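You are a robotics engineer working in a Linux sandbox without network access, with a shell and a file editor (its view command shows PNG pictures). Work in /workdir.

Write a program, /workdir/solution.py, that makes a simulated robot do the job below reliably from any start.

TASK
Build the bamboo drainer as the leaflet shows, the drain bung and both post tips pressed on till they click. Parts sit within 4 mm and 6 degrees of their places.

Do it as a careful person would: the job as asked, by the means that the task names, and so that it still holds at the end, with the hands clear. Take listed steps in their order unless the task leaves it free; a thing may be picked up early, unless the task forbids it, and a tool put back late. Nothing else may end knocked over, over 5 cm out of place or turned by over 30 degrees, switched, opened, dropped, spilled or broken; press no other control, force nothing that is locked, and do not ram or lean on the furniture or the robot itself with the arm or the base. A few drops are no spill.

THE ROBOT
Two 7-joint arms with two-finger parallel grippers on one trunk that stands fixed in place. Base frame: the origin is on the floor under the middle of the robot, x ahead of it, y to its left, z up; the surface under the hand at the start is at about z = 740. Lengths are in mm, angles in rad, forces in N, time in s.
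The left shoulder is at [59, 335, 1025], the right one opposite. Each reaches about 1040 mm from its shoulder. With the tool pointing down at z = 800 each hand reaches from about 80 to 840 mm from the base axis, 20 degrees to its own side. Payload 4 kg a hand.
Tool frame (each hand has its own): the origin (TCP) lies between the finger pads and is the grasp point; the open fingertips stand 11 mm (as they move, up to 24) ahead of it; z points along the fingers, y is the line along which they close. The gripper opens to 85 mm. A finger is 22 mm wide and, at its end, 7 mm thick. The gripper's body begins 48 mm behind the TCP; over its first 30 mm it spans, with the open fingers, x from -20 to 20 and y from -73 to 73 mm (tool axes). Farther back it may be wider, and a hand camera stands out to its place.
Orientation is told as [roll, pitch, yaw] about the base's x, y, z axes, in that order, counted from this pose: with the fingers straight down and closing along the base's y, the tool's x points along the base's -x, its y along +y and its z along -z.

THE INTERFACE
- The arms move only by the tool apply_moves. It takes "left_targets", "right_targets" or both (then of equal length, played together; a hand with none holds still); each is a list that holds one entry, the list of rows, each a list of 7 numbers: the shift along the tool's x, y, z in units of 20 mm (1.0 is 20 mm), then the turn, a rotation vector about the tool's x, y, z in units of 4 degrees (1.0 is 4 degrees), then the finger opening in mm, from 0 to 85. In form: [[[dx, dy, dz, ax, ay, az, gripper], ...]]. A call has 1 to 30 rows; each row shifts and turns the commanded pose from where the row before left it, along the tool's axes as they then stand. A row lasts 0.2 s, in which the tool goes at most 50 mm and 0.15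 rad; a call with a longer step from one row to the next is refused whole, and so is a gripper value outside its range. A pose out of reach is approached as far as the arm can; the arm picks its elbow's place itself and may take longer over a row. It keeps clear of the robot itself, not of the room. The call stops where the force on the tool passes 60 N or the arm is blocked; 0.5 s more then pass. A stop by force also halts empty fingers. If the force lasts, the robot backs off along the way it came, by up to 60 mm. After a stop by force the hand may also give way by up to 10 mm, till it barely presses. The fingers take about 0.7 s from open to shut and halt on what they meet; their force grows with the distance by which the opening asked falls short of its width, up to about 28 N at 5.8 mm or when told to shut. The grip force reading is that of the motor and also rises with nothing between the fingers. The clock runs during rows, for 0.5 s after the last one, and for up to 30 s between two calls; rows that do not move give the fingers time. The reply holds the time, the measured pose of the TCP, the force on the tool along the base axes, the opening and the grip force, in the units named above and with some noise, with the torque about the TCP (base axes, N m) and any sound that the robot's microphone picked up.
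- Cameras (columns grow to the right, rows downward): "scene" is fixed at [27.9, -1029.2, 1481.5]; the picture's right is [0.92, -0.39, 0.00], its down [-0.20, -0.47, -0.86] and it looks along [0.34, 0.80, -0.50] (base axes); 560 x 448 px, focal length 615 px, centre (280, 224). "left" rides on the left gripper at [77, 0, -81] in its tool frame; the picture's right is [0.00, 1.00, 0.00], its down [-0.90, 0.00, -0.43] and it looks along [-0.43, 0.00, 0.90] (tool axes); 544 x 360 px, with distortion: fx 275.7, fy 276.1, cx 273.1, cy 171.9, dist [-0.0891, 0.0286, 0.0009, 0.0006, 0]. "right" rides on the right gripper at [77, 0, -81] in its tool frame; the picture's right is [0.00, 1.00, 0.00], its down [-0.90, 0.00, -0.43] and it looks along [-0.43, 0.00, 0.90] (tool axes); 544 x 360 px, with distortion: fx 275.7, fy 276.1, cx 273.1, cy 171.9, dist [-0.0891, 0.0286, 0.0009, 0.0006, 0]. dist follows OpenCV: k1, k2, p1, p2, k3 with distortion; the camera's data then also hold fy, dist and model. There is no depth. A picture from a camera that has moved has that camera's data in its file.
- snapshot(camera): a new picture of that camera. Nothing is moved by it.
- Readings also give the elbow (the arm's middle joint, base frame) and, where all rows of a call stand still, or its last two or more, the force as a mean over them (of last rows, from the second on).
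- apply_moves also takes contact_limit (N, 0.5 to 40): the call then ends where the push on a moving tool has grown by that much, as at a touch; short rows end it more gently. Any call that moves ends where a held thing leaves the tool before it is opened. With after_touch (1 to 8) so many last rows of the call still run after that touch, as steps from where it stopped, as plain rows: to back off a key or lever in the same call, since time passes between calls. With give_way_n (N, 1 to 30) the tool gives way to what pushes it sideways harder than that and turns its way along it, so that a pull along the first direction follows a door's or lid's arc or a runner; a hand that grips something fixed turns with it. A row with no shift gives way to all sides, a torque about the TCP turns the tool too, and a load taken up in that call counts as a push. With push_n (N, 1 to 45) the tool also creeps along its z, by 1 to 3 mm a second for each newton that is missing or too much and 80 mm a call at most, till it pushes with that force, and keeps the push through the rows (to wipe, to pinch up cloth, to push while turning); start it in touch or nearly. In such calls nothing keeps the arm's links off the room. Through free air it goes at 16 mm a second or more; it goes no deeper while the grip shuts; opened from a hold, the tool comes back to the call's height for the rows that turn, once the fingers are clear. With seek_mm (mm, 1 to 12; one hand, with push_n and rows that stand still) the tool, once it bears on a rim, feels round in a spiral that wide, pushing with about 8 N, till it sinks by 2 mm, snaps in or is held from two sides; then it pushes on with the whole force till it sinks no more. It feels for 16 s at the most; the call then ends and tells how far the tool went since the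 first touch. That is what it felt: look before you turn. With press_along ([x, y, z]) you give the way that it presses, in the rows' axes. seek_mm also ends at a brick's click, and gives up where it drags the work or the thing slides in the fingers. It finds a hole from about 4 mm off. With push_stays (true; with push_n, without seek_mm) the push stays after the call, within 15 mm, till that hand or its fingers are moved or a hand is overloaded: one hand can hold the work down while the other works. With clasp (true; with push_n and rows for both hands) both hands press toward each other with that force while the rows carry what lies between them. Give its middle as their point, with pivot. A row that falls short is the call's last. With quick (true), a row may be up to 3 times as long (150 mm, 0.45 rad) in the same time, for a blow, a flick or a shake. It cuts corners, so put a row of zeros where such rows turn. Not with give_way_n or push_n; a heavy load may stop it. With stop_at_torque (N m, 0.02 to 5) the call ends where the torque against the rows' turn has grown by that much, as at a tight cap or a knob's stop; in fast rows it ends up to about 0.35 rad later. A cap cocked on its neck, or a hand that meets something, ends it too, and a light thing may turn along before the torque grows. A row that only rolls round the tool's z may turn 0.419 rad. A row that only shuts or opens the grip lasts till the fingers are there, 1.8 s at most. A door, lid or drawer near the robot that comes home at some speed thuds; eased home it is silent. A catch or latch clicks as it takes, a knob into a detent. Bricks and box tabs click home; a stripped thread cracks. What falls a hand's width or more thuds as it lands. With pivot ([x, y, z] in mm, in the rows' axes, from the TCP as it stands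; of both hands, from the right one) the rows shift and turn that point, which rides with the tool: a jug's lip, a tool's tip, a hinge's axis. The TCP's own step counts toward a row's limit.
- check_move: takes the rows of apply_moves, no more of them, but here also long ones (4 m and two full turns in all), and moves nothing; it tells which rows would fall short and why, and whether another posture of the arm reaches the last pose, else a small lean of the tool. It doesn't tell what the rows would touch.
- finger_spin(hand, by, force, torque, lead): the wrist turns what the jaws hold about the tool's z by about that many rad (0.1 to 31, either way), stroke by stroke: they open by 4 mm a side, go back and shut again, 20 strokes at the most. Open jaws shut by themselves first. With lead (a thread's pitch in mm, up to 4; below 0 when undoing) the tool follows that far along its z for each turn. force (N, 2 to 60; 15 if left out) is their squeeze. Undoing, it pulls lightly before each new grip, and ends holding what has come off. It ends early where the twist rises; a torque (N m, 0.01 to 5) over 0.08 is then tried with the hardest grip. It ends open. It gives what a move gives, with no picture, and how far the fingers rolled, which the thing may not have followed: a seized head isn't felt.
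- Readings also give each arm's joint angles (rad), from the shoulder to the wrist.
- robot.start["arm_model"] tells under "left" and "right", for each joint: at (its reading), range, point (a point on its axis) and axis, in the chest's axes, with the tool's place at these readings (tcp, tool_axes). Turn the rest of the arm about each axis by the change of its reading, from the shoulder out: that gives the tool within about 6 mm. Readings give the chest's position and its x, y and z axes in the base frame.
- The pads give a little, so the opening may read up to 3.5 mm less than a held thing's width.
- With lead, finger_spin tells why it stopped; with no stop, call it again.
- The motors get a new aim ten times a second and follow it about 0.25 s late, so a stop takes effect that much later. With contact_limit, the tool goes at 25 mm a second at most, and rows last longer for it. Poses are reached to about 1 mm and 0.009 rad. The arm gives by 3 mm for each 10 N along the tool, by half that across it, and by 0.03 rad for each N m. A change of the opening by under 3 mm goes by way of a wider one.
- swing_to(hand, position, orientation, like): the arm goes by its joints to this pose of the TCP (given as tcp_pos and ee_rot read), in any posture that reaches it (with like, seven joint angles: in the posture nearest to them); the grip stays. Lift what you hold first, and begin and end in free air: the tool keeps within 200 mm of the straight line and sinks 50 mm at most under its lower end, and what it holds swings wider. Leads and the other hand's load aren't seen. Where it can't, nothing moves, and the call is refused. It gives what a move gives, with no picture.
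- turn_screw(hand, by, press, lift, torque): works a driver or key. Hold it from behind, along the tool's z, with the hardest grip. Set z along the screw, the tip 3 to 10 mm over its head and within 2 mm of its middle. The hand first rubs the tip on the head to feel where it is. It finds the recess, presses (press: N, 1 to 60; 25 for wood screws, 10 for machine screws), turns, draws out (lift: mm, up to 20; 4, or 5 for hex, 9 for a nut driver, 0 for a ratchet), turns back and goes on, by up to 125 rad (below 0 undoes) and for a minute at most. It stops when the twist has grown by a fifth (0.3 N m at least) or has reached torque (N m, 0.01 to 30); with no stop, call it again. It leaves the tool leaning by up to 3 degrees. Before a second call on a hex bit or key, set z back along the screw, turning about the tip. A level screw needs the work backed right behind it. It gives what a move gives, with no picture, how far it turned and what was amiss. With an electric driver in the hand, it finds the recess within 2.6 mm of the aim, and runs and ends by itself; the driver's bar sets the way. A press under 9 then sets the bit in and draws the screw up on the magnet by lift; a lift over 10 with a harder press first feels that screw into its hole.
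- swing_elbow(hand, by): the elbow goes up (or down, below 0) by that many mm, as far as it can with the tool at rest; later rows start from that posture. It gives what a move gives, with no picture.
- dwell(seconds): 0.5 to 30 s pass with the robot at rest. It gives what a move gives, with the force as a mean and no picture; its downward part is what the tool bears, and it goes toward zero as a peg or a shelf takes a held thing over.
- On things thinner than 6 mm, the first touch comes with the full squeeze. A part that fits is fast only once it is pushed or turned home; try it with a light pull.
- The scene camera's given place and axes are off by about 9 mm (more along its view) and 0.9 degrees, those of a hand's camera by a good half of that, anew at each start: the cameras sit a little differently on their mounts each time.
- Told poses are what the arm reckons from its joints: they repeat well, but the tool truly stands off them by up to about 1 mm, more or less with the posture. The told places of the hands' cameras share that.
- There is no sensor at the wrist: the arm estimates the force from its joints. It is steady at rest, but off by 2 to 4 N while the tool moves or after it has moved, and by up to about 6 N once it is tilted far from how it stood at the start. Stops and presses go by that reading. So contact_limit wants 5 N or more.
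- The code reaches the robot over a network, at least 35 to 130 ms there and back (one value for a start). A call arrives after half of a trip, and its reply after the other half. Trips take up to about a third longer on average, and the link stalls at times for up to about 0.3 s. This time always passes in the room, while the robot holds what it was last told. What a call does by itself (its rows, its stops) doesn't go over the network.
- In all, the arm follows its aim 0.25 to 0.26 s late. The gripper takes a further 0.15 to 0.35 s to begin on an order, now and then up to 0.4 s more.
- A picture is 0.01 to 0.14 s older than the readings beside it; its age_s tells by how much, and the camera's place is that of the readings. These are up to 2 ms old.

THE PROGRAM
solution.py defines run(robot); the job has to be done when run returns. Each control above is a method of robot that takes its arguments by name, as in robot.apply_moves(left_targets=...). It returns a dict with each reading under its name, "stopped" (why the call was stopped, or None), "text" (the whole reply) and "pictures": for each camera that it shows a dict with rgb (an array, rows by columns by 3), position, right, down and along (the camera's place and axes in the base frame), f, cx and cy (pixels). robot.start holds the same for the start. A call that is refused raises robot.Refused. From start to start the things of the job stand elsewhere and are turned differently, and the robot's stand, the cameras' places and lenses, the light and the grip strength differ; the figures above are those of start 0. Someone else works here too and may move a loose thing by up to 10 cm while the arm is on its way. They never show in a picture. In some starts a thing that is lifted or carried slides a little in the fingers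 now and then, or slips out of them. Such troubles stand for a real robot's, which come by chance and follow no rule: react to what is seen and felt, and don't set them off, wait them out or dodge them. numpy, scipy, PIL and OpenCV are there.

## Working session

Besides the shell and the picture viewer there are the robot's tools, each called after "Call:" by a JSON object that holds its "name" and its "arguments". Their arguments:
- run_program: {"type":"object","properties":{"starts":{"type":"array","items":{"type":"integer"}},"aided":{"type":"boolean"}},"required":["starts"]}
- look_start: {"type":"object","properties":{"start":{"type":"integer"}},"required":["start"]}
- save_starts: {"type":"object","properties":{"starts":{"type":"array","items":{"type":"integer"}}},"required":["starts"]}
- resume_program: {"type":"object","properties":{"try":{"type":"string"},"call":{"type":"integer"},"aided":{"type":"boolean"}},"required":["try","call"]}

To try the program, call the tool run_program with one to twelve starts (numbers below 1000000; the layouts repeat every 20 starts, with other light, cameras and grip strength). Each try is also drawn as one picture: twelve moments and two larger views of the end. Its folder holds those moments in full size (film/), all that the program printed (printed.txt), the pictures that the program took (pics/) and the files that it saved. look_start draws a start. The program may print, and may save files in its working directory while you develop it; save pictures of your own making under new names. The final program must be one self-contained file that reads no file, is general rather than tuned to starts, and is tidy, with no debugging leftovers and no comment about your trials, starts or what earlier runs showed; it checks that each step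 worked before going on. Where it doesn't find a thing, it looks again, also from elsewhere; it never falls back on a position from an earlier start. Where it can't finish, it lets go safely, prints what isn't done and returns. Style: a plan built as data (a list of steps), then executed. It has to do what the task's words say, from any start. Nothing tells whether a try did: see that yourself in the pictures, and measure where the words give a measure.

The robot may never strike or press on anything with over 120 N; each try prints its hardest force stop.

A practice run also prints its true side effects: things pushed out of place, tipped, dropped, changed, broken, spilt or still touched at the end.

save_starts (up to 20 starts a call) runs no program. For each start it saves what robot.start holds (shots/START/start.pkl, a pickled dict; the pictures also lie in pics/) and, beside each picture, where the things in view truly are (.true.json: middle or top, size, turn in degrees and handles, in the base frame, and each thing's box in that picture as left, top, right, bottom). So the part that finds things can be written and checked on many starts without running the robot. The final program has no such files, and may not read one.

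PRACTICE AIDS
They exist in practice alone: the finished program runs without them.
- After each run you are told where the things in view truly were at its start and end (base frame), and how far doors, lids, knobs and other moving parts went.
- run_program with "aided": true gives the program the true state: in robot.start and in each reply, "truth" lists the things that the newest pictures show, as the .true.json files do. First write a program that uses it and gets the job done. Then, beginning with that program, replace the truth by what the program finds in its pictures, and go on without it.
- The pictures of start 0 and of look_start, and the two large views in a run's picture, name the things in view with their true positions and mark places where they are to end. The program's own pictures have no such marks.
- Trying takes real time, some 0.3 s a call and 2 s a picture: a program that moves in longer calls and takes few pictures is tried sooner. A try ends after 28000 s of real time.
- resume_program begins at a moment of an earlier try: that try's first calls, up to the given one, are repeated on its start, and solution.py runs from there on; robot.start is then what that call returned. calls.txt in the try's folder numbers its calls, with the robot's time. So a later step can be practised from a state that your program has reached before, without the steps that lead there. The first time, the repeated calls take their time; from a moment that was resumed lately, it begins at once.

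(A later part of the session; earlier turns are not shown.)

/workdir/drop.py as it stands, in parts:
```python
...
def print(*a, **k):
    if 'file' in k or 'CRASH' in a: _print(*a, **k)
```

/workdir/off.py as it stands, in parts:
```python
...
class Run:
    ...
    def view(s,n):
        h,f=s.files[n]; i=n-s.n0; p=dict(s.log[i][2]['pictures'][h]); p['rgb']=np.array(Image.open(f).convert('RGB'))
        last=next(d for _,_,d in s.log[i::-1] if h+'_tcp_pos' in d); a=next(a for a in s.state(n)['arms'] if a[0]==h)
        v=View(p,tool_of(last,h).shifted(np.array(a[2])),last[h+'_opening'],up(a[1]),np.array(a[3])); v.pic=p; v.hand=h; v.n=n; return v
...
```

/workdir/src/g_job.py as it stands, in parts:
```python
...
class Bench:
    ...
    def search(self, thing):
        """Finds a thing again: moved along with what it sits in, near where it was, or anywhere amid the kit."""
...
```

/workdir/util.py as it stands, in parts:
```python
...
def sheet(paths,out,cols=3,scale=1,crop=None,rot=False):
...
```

Call:
{"name": "run_program", "arguments": {"starts": [2,6,9,14], "aided": true}}

```text
start 2: the program ran to its end; ended at 1497 s after 669 calls; force stops 0; side effects: none; picture: runs/018_start2/film.png
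truly, at the start (base frame, mm): drainer base middle [525.0, -40.0, 753.0], turned -88.0 degrees; bamboo rail middle [286.0, -148.0, 751.0], turned -92.0 degrees; bamboo rail middle [340.0, -79.0, 751.0], turned -95.0 degrees; bamboo peg middle [404.0, 205.0, 790.0], turned -87.0 degrees; bamboo peg middle [446.0, 207.0, 790.0], turned -87.0 degrees; bamboo peg middle [488.0, 210.0, 790.0], turned -87.0 degrees; bamboo peg middle [530.0, 212.0, 790.0], turned -87.0 degrees; bamboo peg middle [572.0, 215.0, 790.0], turned -87.0 degrees; bamboo peg middle [407.0, 161.0, 790.0], turned -87.0 degrees; bamboo peg middle [449.0, 163.0, 790.0], turned -87.0 degrees; bamboo peg middle [491.0, 166.0, 790.0], turned -87.0 degrees; bamboo peg middle [532.0, 168.0, 790.0], turned -87.0 degrees; bamboo peg middle [574.0, 171.0, 790.0], turned -87.0 degrees; glass post middle [614.0, 217.0, 807.0], turned -87.0 degrees; glass post middle [616.0, 173.0, 807.0], turned -87.0 degrees; cutlery cup middle [576.0, -315.0, 784.0], turned 35.0 degrees
truly, at the end (base frame, mm): drainer base middle [524.0, -41.0, 753.0], turned -88.0 degrees; bamboo rail middle [578.0, -4.0, 756.0], turned -87.0 degrees; bamboo rail middle [468.0, -8.0, 756.0], turned -88.0 degrees; bamboo peg middle [465.0, 72.0, 790.0], turned -87.0 degrees; bamboo peg middle [468.0, -8.0, 790.0], turned -57.0 degrees; bamboo peg middle [471.0, -88.0, 790.0], turned -102.0 degrees; bamboo peg middle [576.0, 36.0, 790.0], turned -57.0 degrees; bamboo peg middle [580.0, -44.0, 790.0], turned -27.0 degrees; bamboo peg middle [445.0, 34.0, 751.0], turned -175.0 degrees; bamboo peg middle [469.0, -48.0, 790.0], turned -57.0 degrees; bamboo peg middle [574.0, 76.0, 790.0], turned -57.0 degrees; bamboo peg middle [578.0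, -4.0, 790.0], turned -57.0 degrees; bamboo peg middle [582.0, -84.0, 790.0], turned -129.0 degrees; glass post middle [614.0, 217.0, 807.0], turned -87.0 degrees; glass post middle [615.0, 168.0, 808.0], turned -27.0 degrees; cutlery cup middle [585.0, -146.0, 789.0], turned 9.0 degrees
CRASH Error('time budget')
                                       ^^^^^^^^^^^^^^^^^^^^^^^^^^^^^^^^^
RuntimeError: time budget

start 6: the program ran to its end; ended at 1268 s after 344 calls; force stops 0; side effects: dr rail1 is still touched; picture: runs/018_start6/film.png
truly, at the start (base frame, mm): drainer base middle [478.0, 1.0, 753.0], turned -88.0 degrees; bamboo rail middle [256.0, 0.0, 751.0], turned -86.0 degrees; bamboo rail middle [320.0, 53.0, 751.0], turned -100.0 degrees; bamboo peg middle [320.0, 241.0, 790.0], turned -86.0 degrees; bamboo peg middle [362.0, 244.0, 790.0], turned -86.0 degrees; bamboo peg middle [404.0, 247.0, 790.0], turned -86.0 degrees; bamboo peg middle [446.0, 250.0, 790.0], turned -86.0 degrees; bamboo peg middle [488.0, 253.0, 790.0], turned -86.0 degrees; bamboo peg middle [323.0, 197.0, 790.0], turned -86.0 degrees; bamboo peg middle [365.0, 200.0, 790.0], turned -86.0 degrees; bamboo peg middle [407.0, 203.0, 790.0], turned -86.0 degrees; bamboo peg middle [449.0, 206.0, 790.0], turned -86.0 degrees; bamboo peg middle [491.0, 209.0, 790.0], turned -86.0 degrees; glass post middle [530.0, 256.0, 807.0], turned -86.0 degrees; glass post middle [533.0, 212.0, 807.0], turned -86.0 degrees; cutlery cup middle [534.0, -226.0, 784.0], turned -88.0 degrees
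truly, at the end (base frame, mm): drainer base middle [462.0, 0.0, 753.0], turned -87.0 degrees; bamboo rail middle [544.0, 33.0, 756.0], turned -87.0 degrees; bamboo rail middle [405.0, 31.0, 756.0], turned -87.0 degrees; bamboo peg middle [320.0, 241.0, 790.0], turned -86.0 degrees; bamboo peg middle [362.0, 244.0, 790.0], turned -86.0 degrees; bamboo peg middle [404.0, 247.0, 790.0], turned -86.0 degrees; bamboo peg middle [323.0, 197.0, 790.0], turned -86.0 degrees; bamboo peg middle [365.0, 200.0, 790.0], turned -86.0 degrees; bamboo peg middle [491.0, 209.0, 790.0], turned -86.0 degrees; glass post middle [530.0, 256.0, 807.0], turned -86.0 degrees; glass post middle [533.0, 212.0, 807.0], turned -86.0 degrees; cutlery cup middle [534.0, -226.0, 784.0], turned -88.0 degrees; cup divider middle [372.0, -209.0, 794.0], turned -1.0 degrees; post tip middle [301.0, -158.0, 750.0], turned 91.0 degrees; post tip middle [454.0, -247.0, 750.0], turned -66.0 degrees; drain bung middle [460.0, 34.0, 758.0], turned -70.0 degrees
CRASH Error('time budget')
                                       ^^^^^^^^^^^^^^^^^^^^^^^^^^^^^^^^^
RuntimeError: time budget

start 9: the program ran to its end; ended at 1433 s after 559 calls; force stops 0; side effects: dr peg6 on the floor; picture: runs/018_start9/film.png
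truly, at the start (base frame, mm): drainer base middle [501.0, 8.0, 753.0], turned -92.0 degrees; bamboo rail middle [260.0, 44.0, 751.0], turned 88.0 degrees; bamboo rail middle [326.0, 52.0, 751.0], turned -83.0 degrees; bamboo peg middle [303.0, 261.0, 790.0], turned -84.0 degrees; bamboo peg middle [345.0, 266.0, 790.0], turned -84.0 degrees; bamboo peg middle [387.0, 270.0, 790.0], turned -84.0 degrees; bamboo peg middle [429.0, 275.0, 790.0], turned -84.0 degrees; bamboo peg middle [470.0, 279.0, 790.0], turned -84.0 degrees; bamboo peg middle [308.0, 218.0, 790.0], turned -84.0 degrees; bamboo peg middle [350.0, 222.0, 790.0], turned -84.0 degrees; bamboo peg middle [391.0, 227.0, 790.0], turned -84.0 degrees; bamboo peg middle [433.0, 231.0, 790.0], turned -84.0 degrees; bamboo peg middle [475.0, 235.0, 790.0], turned -84.0 degrees; glass post middle [512.0, 284.0, 807.0], turned -84.0 degrees; glass post middle [517.0, 240.0, 807.0], turned -84.0 degrees; cutlery cup middle [444.0, -196.0, 784.0], turned -5.0 degrees
truly, at the end (base frame, mm): drainer base middle [501.0, 8.0, 753.0], turned -92.0 degrees; bamboo rail middle [557.0, 41.0, 756.0], turned 87.0 degrees; bamboo rail middle [447.0, 46.0, 756.0], turned -92.0 degrees; bamboo peg middle [450.0, 125.0, 790.0], turned -18.0 degrees; bamboo peg middle [447.0, 45.0, 790.0], turned -122.0 degrees; bamboo peg middle [444.0, -35.0, 790.0], turned -107.0 degrees; bamboo peg middle [559.0, 81.0, 790.0], turned -62.0 degrees; bamboo peg middle [555.0, 1.0, 790.0], turned -32.0 degrees; bamboo peg middle [449.0, 85.0, 790.0], turned 128.0 degrees; bamboo peg middle [561.0, 122.0, 790.0], turned -63.0 degrees; bamboo peg middle [557.0, 41.0, 790.0], turned -65.0 degrees; bamboo peg middle [554.0, -39.0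, 790.0], turned -59.0 degrees; glass post middle [511.0, 283.0, 807.0], turned -84.0 degrees; glass post middle [516.0, 240.0, 807.0], turned -84.0 degrees; cutlery cup middle [434.0, -145.0, 783.0], turned 3.0 degrees; cup divider middle [527.0, -261.0, 794.0], turned 164.0 degrees
CRASH Error('time budget')
                                       ^^^^^^^^^^^^^^^^^^^^^^^^^^^^^^^^^
RuntimeError: time budget

start 14: the program ran to its end; ended at 1521 s after 596 calls; force stops 0; side effects: dr peg2 is still touched; picture: runs/018_start14/film.png
truly, at the start (base frame, mm): drainer base middle [460.0, -40.0, 753.0], turned -92.0 degrees; bamboo rail middle [238.0, 6.0, 751.0], turned -95.0 degrees; bamboo rail middle [298.0, 0.0, 751.0], turned -90.0 degrees; bamboo peg middle [324.0, 233.0, 790.0], turned -90.0 degrees; bamboo peg middle [366.0, 233.0, 790.0], turned -90.0 degrees; bamboo peg middle [408.0, 233.0, 790.0], turned -90.0 degrees; bamboo peg middle [450.0, 233.0, 790.0], turned -90.0 degrees; bamboo peg middle [492.0, 233.0, 790.0], turned -90.0 degrees; bamboo peg middle [324.0, 189.0, 790.0], turned -90.0 degrees; bamboo peg middle [366.0, 189.0, 790.0], turned -90.0 degrees; bamboo peg middle [408.0, 189.0, 790.0], turned -90.0 degrees; bamboo peg middle [450.0, 189.0, 790.0], turned -90.0 degrees; bamboo peg middle [492.0, 189.0, 790.0], turned -90.0 degrees; glass post middle [534.0, 233.0, 807.0], turned -90.0 degrees; glass post middle [534.0, 189.0, 807.0], turned -90.0 degrees; cutlery cup middle [588.0, -263.0, 784.0], turned -35.0 degrees
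truly, at the end (base frame, mm): drainer base middle [453.0, -43.0, 753.0], turned -92.0 degrees; bamboo rail middle [400.0, -6.0, 756.0], turned -92.0 degrees; bamboo rail middle [510.0, -10.0, 756.0], turned -92.0 degrees; bamboo peg middle [324.0, 234.0, 790.0], turned -90.0 degrees; bamboo peg middle [366.0, 234.0, 790.0], turned -90.0 degrees; bamboo peg middle [450.0, -93.0, 815.0], turned 164.0 degrees; bamboo peg middle [532.0, -20.0, 751.0], turned -2.0 degrees; bamboo peg middle [508.0, -51.0, 790.0], turned -36.0 degrees; bamboo peg middle [325.0, 190.0, 790.0], turned -90.0 degrees; bamboo peg middle [367.0, 190.0, 790.0], turned -90.0 degrees; bamboo peg middle [512.0, 70.0, 790.0], turned -23.0 degrees; bamboo peg middle [510.0, -10.0, 790.0], turned -58.0 degrees; bamboo peg middle [507.0, -90.0, 790.0], turned -81.0 degrees; cutlery cup middle [588.0, -263.0, 784.0], turned -35.0 degrees; cup divider middle [297.0, -209.0, 794.0], turned -172.0 degrees; post tip middle [433.0, -229.0, 750.0], turned -146.0 degrees
CRASH Error('time budget')
                                       ^^^^^^^^^^^^^^^^^^^^^^^^^^^^^^^^^
RuntimeError: time budget
```

```bash
cd /workdir && python rep2.py '018*' 420
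```

```text
018_start2
   drain bung: 52 D285,-158,130 54Sbu (112d 0.95) Tr23 put0/110 80Sbu (111d 0.95) Tr6 put0/20 108Sbu (0d 0.92) >140
   peg 1c: 189 D-211,59,125 191Spe (0d 0.93) >221
   peg 4o: 355 D-75,-56,124 364!peg does not sit in its place 366Spe (90d 0.68) Tr36 383!right (stopped in row 5 (rig 385Spe (90d 0.66) Tl33 403!left (stopped in row 5 (left 406Spe (90d 0.68) Tl37 422!left (stopped in row 5 (left 424Spe (90d 0.73) Tr42 443!right (stopped in row 5 (rig 445Spe (90d 0.66) Tr41 462!right (stopped in row 5 (rig 464Spe (90d 0.66) Tr41 481!right (stopped ... d in row 5 (left 541Spe FAILED >549
   cup: 575 D275,40,130 577Scu (90d 0.75) Tr10 put0/0 604Scu (0d 0.84) >635
   divider: 644 D108,57,122 >653
   post 1: 661 D-210,101,115 663Spo if _time.time() - _D['t0'] > 1900: raise RuntimeError('time budget') RuntimeError: time budget
018_start6
   drain bung: 51 D-35,0,129 60!bung does not sit in its place 62Sbu (0d 0.99) >93
   cup-side rail: 103 D-35,56,129 112!rail does not sit in its place 114Sra (0d 1.0) 132!fingers shut to 28 mm on the rail 134Sra (0d 1.0) 154!fingers shut to 28 mm on the rail 156Sra (0d 0.94) 175!fingers shut to 28 mm on the rail 177Sra (0d 0.89) 196!fingers shut to 28 mm on the rail 198Sra (0d 0.89) 218!fingers shut to 28 mm on the rail 220Sra (0d 0.89) SWING 241!fingers shut t ... n the rail 286Sra FAILED SWING >296
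   other rail: 304 D-57,-156,130 306Sra (0d 0.96) 330Sba if _time.time() - _D['t0'] > 1900: raise RuntimeError('time budget') RuntimeError: time budget
018_start9
   drain bung: 52 D-34,0,129 61!bung does not sit in its place 63Sbu (111d 0.8) Tr9 put0/19 90Sbu (0d 0.99) >122
   cup-side rail: 132 D-34,-19,131 134Sra (0d 0.96) >165
   other rail: 174 D-37,-176,130 176Sra (0d 0.99) >207
   peg 2o: 335 D-30,-73,125 337Spe (90d 0.27) (89d 0.0) 404!peg was not found again 406Spe (50d 0.19) (90d 0.28) 475!peg was not found again FAILED >478
   peg 3o: 488 D-34,-55,100 >497
   cup: 545 D206,-48,129 547Scu (108d 0.6) if _time.time() - _D['t0'] > 1900: raise RuntimeError('time budget') RuntimeError: time budget
018_start14
   drain bung: 51 D160,-104,129 53Sbu (113d 0.85) Tr18 put1/110 81Sbu (112d 0.98) Tr6 put1/20 109Sbu (0d 0.96) >141
   cup-side rail: 151 D-34,55,130 160!rail does not sit in its place 162Sra (0d 0.99) >193
   peg 4c: 280 D-74,55,126 289!peg does not sit in its place 291Spe (90d 0.69) Tl26 307!left (stopped in row 5 (left 310Spe (90d 0.61) Tl29 326!left (stopped in row 5 (left 329Spe (90d 0.69) Tl38 352!left (stopped in row 5 (left 355Spe (90d 0.68) Tl40 371!left (stopped in row 5 (left 374Spe (89d 0.85) (44d 0.31) (90d 0.71) Tl32 433!left (stopped in row 5 (left 436Spe SWING FAILED >475
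   peg 5c: 484 D-114,55,105 493!peg does not sit in its place 495Spe (90d 0.89) Tl6 put1/0 521Spe (0d 0.91) >552
   peg 1o: 562 D44,-55,125 571!peg does not sit in its place 573Spe (80d 0.89) Tr4 if _time.time() - _D['t0'] > 1900: raise RuntimeError('time budget') RuntimeError: time budget
```

```bash
cd /workdir && W=230 ./lg 018_start2 364 425 'checkp' ; cat calls.py; python calls.py 018_start2 378 386
```

```text
364 locate base q 0.72 d [0.48 0.02 -0.] [0. 0. 0.26] at [525.4 -42.1 740.]
364 sits peg q 0.29 d [-0.5 -0.56 -0.39] [0.29 -0.54 -0.01] at [466. 31.1 745.1]
364 TROUBLE the peg does not sit in its place
366 SEARCH peg [466.61 30.77 864.11]
367 travel z 200.13 j [0.19 0.53 -0.84 1.49 0.4 1.3 2.07] elbow 1391.0
369 travel z 259.13 j [0.52 0.64 -0.37 1.15 0.22 1.4 0.57] elbow 1364.1
371 travel z 260.0 j [0.58 0.55 0.1 1.26 -0.06 1.33 -1.06] elbow 1383.0
372 found peg (([572., 1., 746.]), 88, 0.82) (([441., 77., 751.]), 89, 0.69)
373 travel z 170.0 j [0.21 0.6 -0.82 1.72 0.5 1.04 1.94] elbow 1374.0
375 travel z 169.33 j [0.54 0.67 -0.34 1.39 0.23 1.12 0.53] elbow 1355.2
377 travel z 170.0 j [0.64 0.59 0.17 1.5 -0.11 1.06 -1.01] elbow 1373.0
378 fallen peg q 0.68 d [-0. 0. 0.] [0. 0. 0.] at [440.6 78.4 750.3]
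378 found peg (([441., 78., 750.]), 90, 0.68)
378 turning peg right 35.56 [444. 41. 771.] [0. -22. -85.] [320. -197. 792.] [-0. 68. -85.]
379 travel z 170.13 j [-1.19 0.28 -0.74 1.5 0.19 1.44 2.36] elbow 1430.9
381 travel z 147.35 j [0.97 0.98 0.11 1.15 0.19 1.31 0.69] elbow 1258.9
382 locate peg q 0.77 d [-0.03 -1.43 0.] [0. -0. -0.02] at [448.9 -12.6 750.5]
383 TROUBLE the right hand did not arrive (row 5: the force on the tool changed by as much as was asked)
385 SEARCH peg [448.86 -12.61 750.48]
387 travel z 132.73 j [0.6 0.5 -0.38 1.39 0.19 1.3 2.15] elbow 1396.0
389 travel z 260.0 j [0.83 0.67 0.01 1.04 -0.01 1.43 0.73] elbow 1354.1
391 travel z 260.0 j [0.9 0.63 0.48 1.16 -0.28 1.41 -0.91] elbow 1362.0
392 found peg (([572., -1., 746.]), 88, 0.93) (([448., -12., 752.]), 89, 0.64)
393 travel z 170.0 j [0.58 0.59 -0.42 1.56 0.27 1.04 2.07] elbow 1376.0
395 travel z 169.03 j [0.83 0.73 0. 1.22 -0.01 1.19 0.73] elbow 1337.2
397 travel z 169.83 j [0.93 0.71 0.49 1.33 -0.34 1.18 -0.86] elbow 1341.0
398 fallen peg q 0.66 d [0. -0. 0.] [0. 0. 0.] at [439.9 77.9 751.7]
398 found peg (([440., 78., 752.]), 90, 0.66)
398 turning peg left 33.4 [440. 74. 772.] [0. 30. 95.] [327. -37. 826.] [-0. -60. 245.]
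399 travel z 170.63 j [-1. 0.23 -0.48 1.51 0.11 1.43 2.44] elbow 1434.9
401 travel z 137.99 j [-0.28 0.84 -0.82 2.06 0.34 0.24 0.88] elbow 1309.9
402 locate peg q 0.86 d [1.9 1.78 0.] [0. 0. 0.3] at [450. -9.9 751.9]
403 TROUBLE the left hand did not arrive (row 5: the force on the tool changed by as much as was asked)
406 SEARCH peg [450. -9.89 751.88]
407 travel z 219.63 j [0.17 0.49 -0.87 1.55 0.39 1.29 2.05] elbow 1396.9
409 travel z 260.0 j [0.52 0.59 -0.4 1.23 0.23 1.36 0.54] elbow 1374.9
411 travel z 260.0 j [0.58 0.51 0.08 1.33 -0.05 1.3 -1.07] elbow 1392.1
412 found peg (([441., 77., 750.]), 89, 0.67) (([572., 4., 745.]), 80, 0.35)
413 travel z 170.0 j [0.2 0.61 -0.83 1.71 0.51 1.05 1.94] elbow 1372.9
415 travel z 170.0 j [0.53 0.67 -0.35 1.39 0.23 1.12 0.53] elbow 1355.0
417 travel z 170.0 j [0.64 0.59 0.16 1.5 -0.1 1.06 -1.02] elbow 1374.1
418 fallen peg q 0.68 d [0. 0. 0.] [0. 0. 0.] at [440.6 78.6 750.5]
418 found peg (([441., 79., 751.]), 90, 0.68)
418 turning peg left 36.52 [444. 41. 772.] [0. -22. 275.] [327. -97. 792.] [-0. 68. 65.]
420 travel z 137.5 j [0.47 0.64 0.06 1.97 -0.86 0.5 -1.33] elbow 1362.9
421 locate peg q 0.97 d [3.08 0.18 0.] [-0. -0. 0.41] at [451.9 -10.8 750.9]
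422 TROUBLE the left hand did not arrive (row 5: the force on the tool changed by as much as was asked)
424 SEARCH peg [451.94 -10.85 750.89]
"""calls.py RUN a b"""
import pickle,sys,numpy as np,glob
np.set_printoptions(suppress=True,precision=2,linewidth=200)
d=glob.glob('runs/'+sys.argv[1])[0]; C=pickle.load(open(d+'/calls.pkl','rb')); n0=pickle.load(open(d+'/notes.pkl','rb'))['n0']
for i in range(int(sys.argv[2]),int(sys.argv[3])+1):
    n,k,d=C[i-n0]
    if n=='snapshot': continue
    h='left' if 'left_targets' in k or k.get('hand')=='left' else 'right'
    f=lambda a,m=0:' '.join(str(round(x,m) if m else round(x)) for x in a)
    print(i,h[0],len(k.get(h+'_targets',[[]])[0]),'|',f(d[h+'_tcp_pos']),'|',f(np.degrees(d[h+'_ee_rot'])),'|',f(d[h+'_joint angles'],2),'| e',round(d[h+'_elbow'][2]),'o',d[h+'_opening'],'F',f(d[h+'_contact_force']),*[l.split('(',1)[1][:90] for l in d['text'].split('\n') if 'out of reach' in l],(d['stopped'] or '')[:50])
379 l 18 | 382 561 1081 | 0 0 70 | -1.19 0.28 -0.74 1.5 0.19 1.44 2.36 | e 1431 o 85.3 F -1 2 0 
380 r 16 | 443 42 886 | 0 -23 -84 | 0.97 0.88 0.11 1.08 0.18 1.47 0.74 | e 1292 o 23.2 F -1 0 0 
381 r 16 | 444 42 808 | 0 -23 -85 | 0.97 0.98 0.11 1.15 0.19 1.31 0.69 | e 1259 o 23.2 F -1 0 1 
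383 r 5 | 444 41 793 | 0 -23 -85 | 0.97 1.0 0.11 1.16 0.19 1.28 0.68 | e 1253 o 23.2 F 0 1 2 stopped in row 5 (right hand): the force on the to
384 r 2 | 445 41 793 | 0 -23 -85 | 0.97 1.0 0.11 1.16 0.19 1.28 0.68 | e 1253 o 35.1 F 0 1 1 
385 r 6 | 444 40 843 | 0 -23 -85 | 0.96 0.93 0.1 1.13 0.2 1.37 0.7 | e 1276 o 35.1 F -1 0 1 
386 r 1 | 444 40 873 | 0 -22 -85 | 0.96 0.89 0.1 1.11 0.2 1.43 0.71 | e 1289 o 84.7 F -1 0 0 
```

```bash
cd /workdir && cat off.py; ls runs/018_start2/pics | sed -n '60,100p' | tr '\n' ' '
```

```text
"""offline helpers: exec src, rebuild views from a run"""
import glob as _g, pickle, json, time
from util import sheet
def dbg(*a):
    with np.printoptions(precision=2, suppress=True, linewidth=200): print(*[round(float(x),2) if isinstance(x,(float,np.floating)) else x for x in a])
for _f in sorted(_g.glob('/workdir/src/*.py')): exec(compile(open(_f).read(),_f,'exec'))
from PIL import Image
np.set_printoptions(suppress=True,linewidth=200,precision=2)
_R0=np.diag([-1.,1,-1])
M0=Pose((77,0,-81.6),np.array([[0,1,0],[-.90245,0,-.4308],[-.4308,0,.90245]]).T)
def tool_of(d,h): return Pose(d[h+'_tcp_pos'],Rotation.from_euler('xyz',d[h+'_ee_rot']).as_matrix()@_R0)
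def run_views(run,hand,mount=None,only=None):
    log=pickle.load(open(f'runs/{run}/calls.pkl','rb')); files=sorted(_g.glob(f'runs/{run}/pics/*_{hand}.png'),key=lambda f:int(f.split('/')[-1].split('_')[0])); out=[];k=0;cast=None
    for i,(n,kw,d) in enumerate(log):
        if 't' in d and hand+'_tcp_pos' in d: last=d
        if hand in d['pictures']:
            f=files[k];k+=1
            if only is not None and i not in only and cast is not None: continue
            p=dict(d['pictures'][hand]);p['rgb']=np.array(Image.open(f).convert('RGB'))
            if cast is None: cast=colour_cast(p['rgb'])
            if only is not None and i not in only: continue
            v=View(p,tool_of(last,hand),last[hand+'_opening'],mount or M0,cast);v.pic=p;v.call=i;v.file=f;out.append(v)
    return out
def truth(s):
    seen={}
    for cam in ['scene','right','left']:
        for t in json.load(open(f'shots/{s%20}/pics/000_{cam}.true.json'))['things']: seen[(t['name'],tuple(t['centre']))]=t
    out={}
    for t in seen.values(): out.setdefault(t['name'].split()[-1],[]).append(level(*t['centre'][:2],t['foot_top_z'][0],t['yaw']*DEG))
    return out
def draw(v,items,k=3,crop=None,fingers=False):
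    im=cv2.resize(v.pic['rgb'],None,fx=k,fy=k,interpolation=cv2.INTER_CUBIC);allp=[]
    for shape,pose in items:
        m=Match(v,SHAPES[shape] if isinstance(shape,str) else shape,pose,1.5)
        if not len(m.points): continue
        uv=v.project(pose(m.points));allp.append(uv)
        for q,h in zip(uv,m.hits(pose)): cv2.circle(im,tuple(np.round((q+.5)*k-.5).astype(int).tolist()),1 if k>1 else 0,(0,255,0) if h>.5 else (255,0,255),-1)
    if fingers: cv2.drawContours(im,cv2.findContours(cv2.resize(v.fingers,None,fx=k,fy=k,interpolation=0),1,2)[0],-1,(255,255,0),1)
    if crop and not allp: im=cv2.resize(im,(crop,crop))
    if crop and allp:
        a=np.concatenate(allp);c=((a.min(0)+a.max(0))/2*k); im=cv2.getRectSubPix(im,(crop,crop),tuple(c.tolist()))
    return im

def up(t): return Pose(t[0],np.array(t[1]))
def note(*a,**k): pass
class Run:
    def __init__(s,run):
        s.dir=_g.glob(f'/workdir/runs/{run}')[0]; s.log=pickle.load(open(s.dir+'/calls.pkl','rb')); N=pickle.load(open(s.dir+'/notes.pkl','rb')); s.notes=N['notes']; s.n0=N['n0']; s.cps=N['cps']; s.files={}
        for h in ('left','right'):
            fs=sorted(_g.glob(f'{s.dir}/pics/*_{h}.png'),key=lambda f:int(f.split('/')[-1].split('_')[0]))
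            cs=[i+s.n0 for i,(n,k,d) in enumerate(s.log) if n=='snapshot' and k['camera']==h]
            fs=[f for f in fs if not f.split('/')[-1].startswith('000')]
            s.files.update({c:(h,f) for c,f in zip(cs[::-1],fs[::-1])})
    def state(s,n):
        c=[x['state'] for x in s.notes if x['n']<=n]; return c[-1] if c else (s.notes[0]['state'] if s.notes else list(s.cps.values())[0])
    def view(s,n):
        h,f=s.files[n]; i=n-s.n0; p=dict(s.log[i][2]['pictures'][h]); p['rgb']=np.array(Image.open(f).convert('RGB'))
        last=next(d for _,_,d in s.log[i::-1] if h+'_tcp_pos' in d); a=next(a for a in s.state(n)['arms'] if a[0]==h)
        v=View(p,tool_of(last,h).shifted(np.array(a[2])),last[h+'_opening'],up(a[1]),np.array(a[3])); v.pic=p; v.hand=h; v.n=n; return v
    def things(s,x):
        st=x['state']; v=s.view(max(n for n in s.files if n<=x['n'])); T=[Thing(k,up(p)) for k,p,h in st['things']]
        for t,(k,p,h) in zip(T,st['things']): t.host=None if h is None else T[h] if isinstance(h,int) else Thing('arm',v.tool)
        return T
    def show(s,sel,out='tmp/a.png',k=2,crop=400,cols=4):
        ims=[]
        for x in s.notes:
            if sel(x) and x['n'] in s.files:
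                im=draw(s.view(x['n']),[(x['kind'],up(x['pose']))],k,crop); cv2.putText(im,f"{x['n']} {x['what']} {x['kind']} {x['q']:.2f}",(3,14),0,.5,(255,255,0),1); ims.append(im)
        if out: sheet(ims,out,cols)
        return ims
def views008(s):
    F=pickle.load(open('/workdir/tmp/found.pkl','rb')); out=[]
    for h in ('right','left'):
        vs=run_views(f'008_start{s}',h)[1:]
        for v,(tp,tR,cp,cR) in zip(vs,F[s][1][h]): v.tool=Pose(tp,tR); v.remount(v.tool.inverse()@Pose(cp,cR))
        out+=vs[:len(vs)-4]
    return out
082_right.png 086_right.json 086_right.png 104_right.json 104_right.png 107_right.json 107_right.png 109_right.json 109_right.png 112_right.json 112_right.png 114_right.json 114_right.png 116_right.json 116_right.png 120_right.json 120_right.png 136_right.json 136_right.png 138_right.json 138_right.png 140_right.json 140_right.png 143_right.json 143_right.png 145_right.json 145_right.png 147_right.json 147_right.png 151_right.json 151_right.png 159_right.json 159_right.png 168_right.json 168_right.png 173_right.json 173_right.png 181_right.json 181_right.png 190_right.json 190_right.png 
```

```bash
cd /workdir && cat > q.py <<'E'
from off import *
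r=Run('018_start2'); r2=Run('018_start14')
ims=[cv2.resize(r.view(n).pic['rgb'],None,fx=1.3,fy=1.3) for n in (374,378,382,402)]
ns=[n for n in sorted(r2.files) if 296<n<308][-2:]
ims+=[cv2.resize(r2.view(n).pic['rgb'],None,fx=1.3,fy=1.3) for n in ns]
sheet(ims,'tmp/a.png',2)
E
python q.py; python calls.py 018_start2 399 404; python calls.py 018_start2 419 423;  python calls.py 018_start14 304 308; python calls.py 018_start14 323 327;  python calls.py 018_start14 350 353; grep -a 'turning\|TROUBLE' runs/018_start14/log.txt | sed -n 7,20p | cut -c1-170
```

```text
399 r 18 | 380 -559 1081 | 0 0 -70 | -1.0 0.23 -0.48 1.51 0.11 1.43 2.44 | e 1435 o 84.7 F 0 1 0 
400 l 19 | 441 74 875 | 0 30 96 | -0.37 0.71 -0.96 2.0 0.26 0.43 0.87 | e 1348 o 22.9 F -1 1 0 
401 l 14 | 440 74 807 | 0 30 95 | -0.28 0.84 -0.82 2.06 0.34 0.24 0.88 | e 1310 o 22.9 F 0 1 1 
403 l 5 | 441 75 792 | 0 30 95 | -0.26 0.86 -0.78 2.07 0.36 0.2 0.88 | e 1303 o 22.9 F 0 2 3 stopped in row 5 (left hand): the force on the too
404 l 2 | 441 75 792 | 0 30 95 | -0.26 0.86 -0.78 2.07 0.36 0.2 0.88 | e 1303 o 34.8 F -1 2 2 
419 l 11 | 444 42 877 | 0 -22 -85 | 0.56 0.49 0.17 1.92 -0.71 0.67 -1.52 | e 1395 o 23.2 F 0 3 1 
420 l 14 | 444 41 807 | 0 -22 -85 | 0.47 0.64 0.06 1.97 -0.86 0.5 -1.33 | e 1363 o 23.2 F 1 1 0 
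422 l 5 | 446 41 793 | 0 -23 -85 | 0.44 0.67 0.02 1.98 -0.9 0.45 -1.27 | e 1355 o 23.2 F -2 2 3 stopped in row 5 (left hand): the force on the too
423 l 2 | 446 41 793 | 0 -23 -85 | 0.44 0.67 0.02 1.98 -0.9 0.45 -1.27 | e 1355 o 35.1 F -1 2 2 
304 l 22 | 538 26 878 | 0 37 87 | -0.29 0.94 -0.94 1.61 0.15 0.65 1.19 | e 1276 o 22.8 F -2 -2 -1 
305 l 15 | 538 25 806 | 0 37 88 | -0.26 1.06 -0.88 1.65 0.2 0.51 1.22 | e 1234 o 22.8 F 0 -2 -1 
307 l 5 | 538 26 793 | 0 38 88 | -0.26 1.09 -0.87 1.65 0.21 0.48 1.23 | e 1224 o 22.8 F -2 -2 1 stopped in row 5 (left hand): the force on the too
308 l 2 | 538 26 793 | 0 38 88 | -0.26 1.09 -0.87 1.65 0.21 0.48 1.23 | e 1224 o 34.8 F -2 -2 0 
323 l 13 | 537 10 878 | 0 -37 -92 | 0.05 0.75 -0.35 1.62 -0.61 0.73 -1.38 | e 1334 o 23.3 F 0 -3 1 
324 l 15 | 537 10 808 | -1 -38 -92 | 0.03 0.89 -0.38 1.64 -0.65 0.6 -1.25 | e 1291 o 23.3 F -1 0 2 
326 l 5 | 538 9 794 | 0 -37 -93 | 0.04 0.92 -0.38 1.64 -0.65 0.58 -1.23 | e 1282 o 23.3 F 0 -1 2 stopped in row 5 (left hand): the force on the too
327 l 2 | 538 8 794 | 0 -37 -93 | 0.04 0.92 -0.38 1.64 -0.65 0.58 -1.23 | e 1282 o 35.3 F 0 -2 0 
350 l 12 | 501 82 813 | 0 30 88 | -0.33 0.94 -0.87 1.79 0.31 0.52 1.1 | e 1276 o 23.3 F -2 -2 0 
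352 l 5 | 506 84 793 | 0 30 88 | -0.31 0.97 -0.84 1.79 0.33 0.48 1.11 | e 1265 o 23.3 F 0 -2 1 stopped in row 5 (left hand): the force on the too
353 l 2 | 506 84 793 | 0 30 88 | -0.31 0.97 -0.84 1.8 0.33 0.48 1.1 | e 1267 o 35.3 F 0 -2 1 
[160 364s] TROUBLE the rail does not sit in its place
[281 622s] TROUBLE dropped
[289 632s] TROUBLE the peg does not sit in its place
[303 672s]   turning peg left 26.26 [538.  26. 771.] [ 0. 38. 88.] [317. 105. 828.] [  0. -52.  88.]
[307 688s] TROUBLE the left hand did not arrive (stopped in row 5 (left hand): the force on the tool changed by as much as was asked)
[322 729s]   turning peg left 29.4 [537.  10. 772.] [  0. -37. 268.] [275. -83. 812.] [ 0. 52. 28.]
[326 743s] TROUBLE the left hand did not arrive (stopped in row 5 (left hand): the force on the tool changed by as much as was asked)
[348 810s]   turning peg left 37.6 [500.  82. 776.] [ 0. 30. 88.] [269. -15. 826.] [  0. -60. 238.]
[352 825s] TROUBLE the left hand did not arrive (stopped in row 5 (left hand): the force on the tool changed by as much as was asked)
[367 865s]   turning peg left 39.67 [500.  53. 776.] [ 0. 38. 88.] [317. 104. 797.] [  0. -52.  88.]
[371 882s] TROUBLE the left hand did not arrive (stopped in row 5 (left hand): the force on the tool changed by as much as was asked)
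[429 1074s]   turning peg left 31.78 [388.  21. 777.] [  0. -30.  88.] [276. -82. 810.] [-0. 60. 28.]
[433 1090s] TROUBLE the left hand did not arrive (stopped in row 5 (left hand): the force on the tool changed by as much as was asked)
[485 1256s] TROUBLE dropped
```

View /workdir/tmp/a.png

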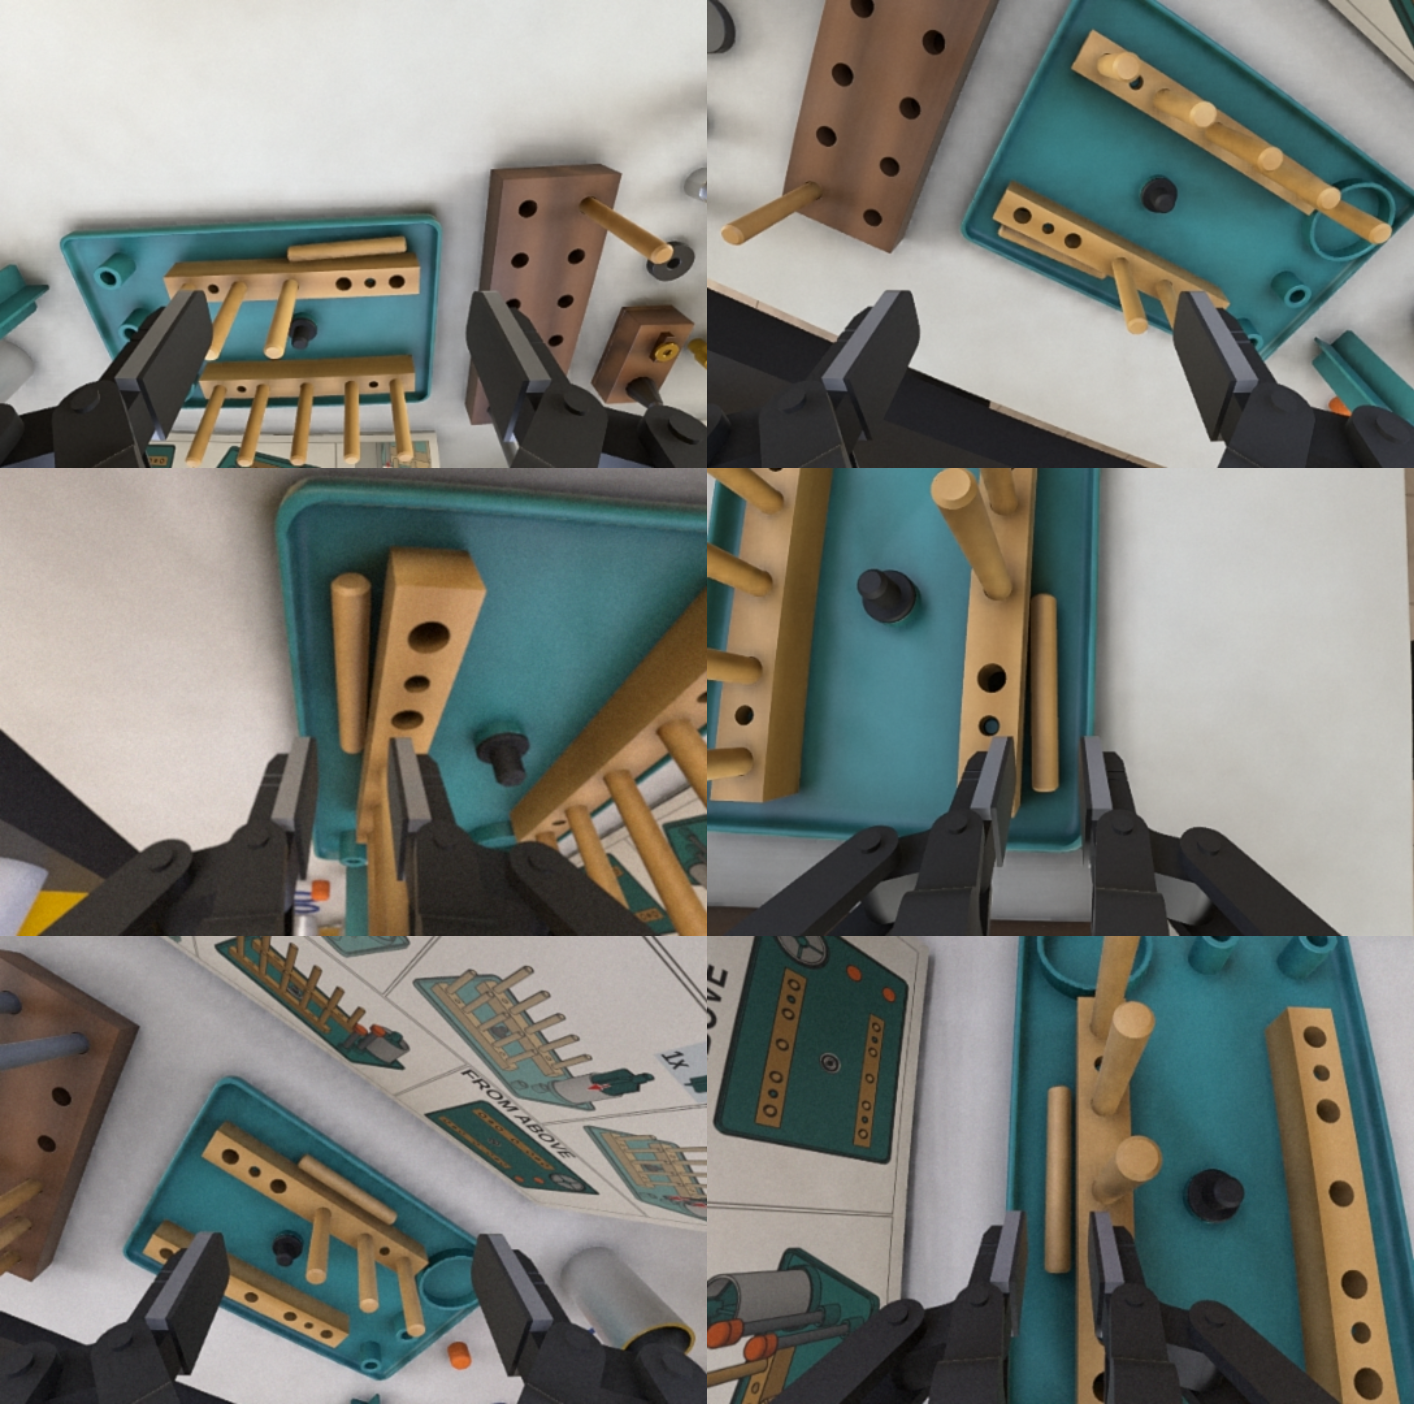

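```bash
cd /workdir && for d in runs/01[1-8]*; do python - "$d" <<'E'
import sys,re
d=sys.argv[1]; step=''; out=[]
try: L=open(d+'/log.txt').read().split('\n')
except: sys.exit()
n=0
for l in L:
    if 'STEP' in l: step=l.split('STEP')[1].strip(); n+=1
    if 'reply:' in l and ('left the tool' in l): out.append(l.split(']')[0]+'] OUT '+step)
    m=re.search(r'(held|slid) (\w+) q ([\d.]+) d \[([^\]]*)\] \[([^\]]*)\]',l)
    if m and float(m[3])>.45:
        dd=[float(x) for x in m[4].split()]; aa=[float(x) for x in m[5].split()]
        if max(map(abs,dd))>1.6 or max(map(abs,aa))>2.5: out.append(l.split(']')[0]+f'] {m[1]} {m[2]} {max(dd,key=abs):.0f}mm {max(aa,key=abs):.0f}d')
print(d[5:],n,'; '.join(out)[:260])
E
done
```

```text
011_start0 19 [192 286s] held peg -4mm 0d; [230 341s] held peg -2mm -0d; [247 365s] held peg -2mm -0d; [366 552s] held post -2mm 0d
012_start1 1 
012_start2 19 [53 100s] held bung -2mm 4d; [228 383s] held peg 12mm -11d; [241 401s] held peg -10mm 5d; [245 410s] held peg 10mm -4d; [249 419s] held peg 10mm 4d; [254 428s] held peg 12mm -5d; [258 436s] held peg 11mm 6d; [262 444s] held peg 12mm -5d; [267 453s] held peg 11
012_start3 1 [53 96s] held bung 8mm -6d; [91 146s] held bung 12mm 6d; [142 216s] held bung 7mm -15d
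012_start4 1 [53 108s] OUT drain bung
012_start5 19 [172 310s] held peg -2mm 0d; [178 334s] held peg -2mm 1d; [250 448s] held peg 5mm 2d; [255 458s] held peg 0mm -3d; [268 477s] held peg -3mm 1d; [273 485s] held peg 9mm -16d; [344 604s] held post 4mm -2d; [350 629s] held post 5mm -9d; [355 638s] held post 1mm 4
012_start6 19 [226 379s] held peg -4mm -6d; [239 398s] held peg -8mm 3d; [245 421s] held peg -6mm 5d; [250 431s] held peg 14mm -7d; [254 439s] held peg -2mm 1d; [274 469s] held peg -7mm 3d; [280 492s] held peg -8mm 6d; [285 501s] held peg 17mm -8d; [295 533s] held peg -4mm 
013_start1 1 
013_start4 1 
014_start1 19 
014_start4 19 [111 267s] held rail 0mm -3d
014_start7 19 
015_start10 3 [51 114s] OUT drain bung; [385 916s] slid rail 4mm 0d; [468 1085s] held rail 2mm 0d
015_start11 19 
015_start12 19 
015_start13 15 [90 226s] OUT cup-side rail; [374 730s] OUT divider; [438 926s] OUT divider; [485 1046s] OUT divider
015_start14 19 
015_start15 19 
015_start16 19 
015_start17 19 
015_start18 19 
015_start19 0 
015_start8 19 [92 189s] OUT other rail
015_start9 19 
016_start10 18 [131 294s] OUT cup-side rail; [448 917s] slid peg 16mm -4d; [639 1398s] OUT cup; [700 1510s] slid tip 5mm -0d; [729 1552s] slid tip 4mm -0d
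016_start15 2 
016_start19 19 [439 829s] slid post 10mm 0d
016_start3 2 
017_start15 6 
017_start2 3 
017_start3 15 
017_start8 11 [233 676s] OUT cup-side rail
018_start14 9 
018_start2 16 
018_start6 3 
018_start9 14 
```

```bash
cd /workdir && W=200 ./lg 018_start6 103 156 'travel\|checkp'; W=200 ./lg 018_start6 296 350 'travel\|checkp'; cat > q.py <<'E'
from off import *
r=Run('018_start6'); r2=Run('018_start9')
print([n for n in sorted(r.files) if 110<n<135],[n for n in sorted(r2.files) if n>540])
ns=[n for n in sorted(r.files) if 110<n<135][-2:]+sorted(r.files)[-2:]
ims=[cv2.resize(r.view(n).pic['rgb'],None,fx=1.2,fy=1.2) for n in ns]
ims+=[cv2.resize(r2.view(n).pic['rgb'],None,fx=1.2,fy=1.2) for n in sorted(r2.files)[-2:]]
sheet(ims,'tmp/a.png',2)
E
python q.py; W=200 ./lg 018_start9 545 560 'travel\|checkp' | head -12
```

```text
103 DROP rail [-35. 56. 129.]
104 TROUBLE dropped
106 sits rail q 0.02 d [0.03 -0.02 0.04] [0.02 0.01 -0.04] at [531.1 38.2 745.]
112 locate base q 0.85 d [-0.04 -0.22 0.] [0. 0. -0.] at [477.5 0.9 740.]
112 sits rail q 0.09 d [0.29 -0.02 2.25] [-0.08 0.11 1.23] at [531.3 38. 747.2]
112 TROUBLE the rail does not sit in its place
114 SEARCH rail [531.23 39.1 910.9]
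120 found rail (([559., 32., 745.]), 0, 0.99)
126 fallen rail q 1.0 d [-0. 0. 0.] [0. 0. 0.] at [558.9 32.6 745.1]
126 found rail (([559., 33., 745.]), 0, 1.0)
126 grasp rail right 26.0 [558.9 32.62 773.89] [0. 0. -88.27]
129 locate rail q 1.0 d [-0.08 0.13 0.] [0. 0. 0.05] at [558.8 32.8 745.1]
132 shut 28.1 38.0 miss [0.48 0.84 -0.23] force [3.5 -1.9 2.]
132 TROUBLE the fingers shut to 28 mm on the rail
134 SEARCH rail [558.82 32.75 745.15]
141 found rail (([557., 33., 745.]), 0, 1.0)
147 fallen rail q 1.0 d [0. 0. 0.] [0. 0. 0.] at [557.1 32.7 745.5]
147 found rail (([557., 33., 745.]), 0, 1.0)
147 grasp rail left 20.77 [557.12 32.75 774.22] [0. 0. 92.05]
151 locate rail q 1.0 d [0.13 -0.02 0.] [0. 0. -0.05] at [557.2 32.7 745.5]
154 shut 28.1 37.4 miss [-0.18 0.24 -0.83] force [0.2 1.6 1.6]
154 TROUBLE the fingers shut to 28 mm on the rail
156 SEARCH rail [557.24 32.73 745.48]
296 SWING right [-0.62 0.2 0.01 1.52 0. 1.42 2.54] 
296 STEP other rail
296 grasp rail right 1.13 [319.55 52.54 768.74] [0. 0. -100.2]
299 locate rail q 0.98 d [0.16 -0.2 0.] [0. 0. -0.1] at [319.7 52.3 740.]
302 shut 23.9 38.1 miss [0.28 0.38 -0.58] force [2. -3.3 0.6]
304 DROP rail [-57. -156. 130.]
305 TROUBLE dropped
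306 SEARCH rail [318.87 51.43 910.3]
312 found rail (([309., 52., 741.]), 0, 0.95)
318 fallen rail q 0.96 d [0. 0. 0.] [0. 0. 0.] at [309. 52.3 740.9]
318 found rail (([309., 52., 741.]), 0, 0.96)
318 grasp rail left 1.17 [308.98 52.35 769.62] [0. 0. 70.52]
322 locate rail q 0.97 d [-0.4 0.04 0.] [0. 0. 0.01] at [308.6 52.4 740.9]
325 shut 23.9 37.3 miss [0.04 -0.46 0.67] force [0.7 0.5 1.6]
330 held rail q 0.77 d [-0.24 0.09 0.24] [-0. 0.16 0.11] at [420.9 34.6 788.7]
330 locate base q 0.3 d [-4.3 0.27 0.] [0. 0. 2.02] at [473.2 1.2 740.]
330 SEARCH base [477.48 0.88 740.]
337 locate base q 0.19 d [-1.33 -1.08 0.] [0. 0. 1.25] at [476.2 -0.2 740.]
337 found base (([462., -1., 740.]), 0, 0.65)
340 held rail q 0.78 d [-0.02 -0. 0.03] [-0. 0.01 -0.01] at [405. 30.5 789.1]
340 locate base q 0.81 d [-0.31 -0.19 0.] [0. 0. 0.03] at [461.5 -0.8 740.]
343 down [0.48 0.32 0.61] [0.7 0.4 2.6]
344 pressed [405. 30.2 773.85] [0.8 2. 11.9]
[112, 116, 118, 120, 122, 124, 126, 129] [549, 551, 553, 555, 557, 559]
545 DROP cup [206. -48. 129.]
546 TROUBLE dropped
547 SEARCH cup [444.32 -194.64 869.3]
553 found cup (([427., -103., 800.]), 113, 0.74) (([553., -104., 828.]), 178, 0.38) (([317., -397., 778.]), 94, 0.37)
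559 fallen cup q 0.6 d [0. 0. -0.] [0. 0. 0.] at [430.8 -101.1 794.1]
559 found cup (([431., -101., 794.]), 108, 0.6)
```

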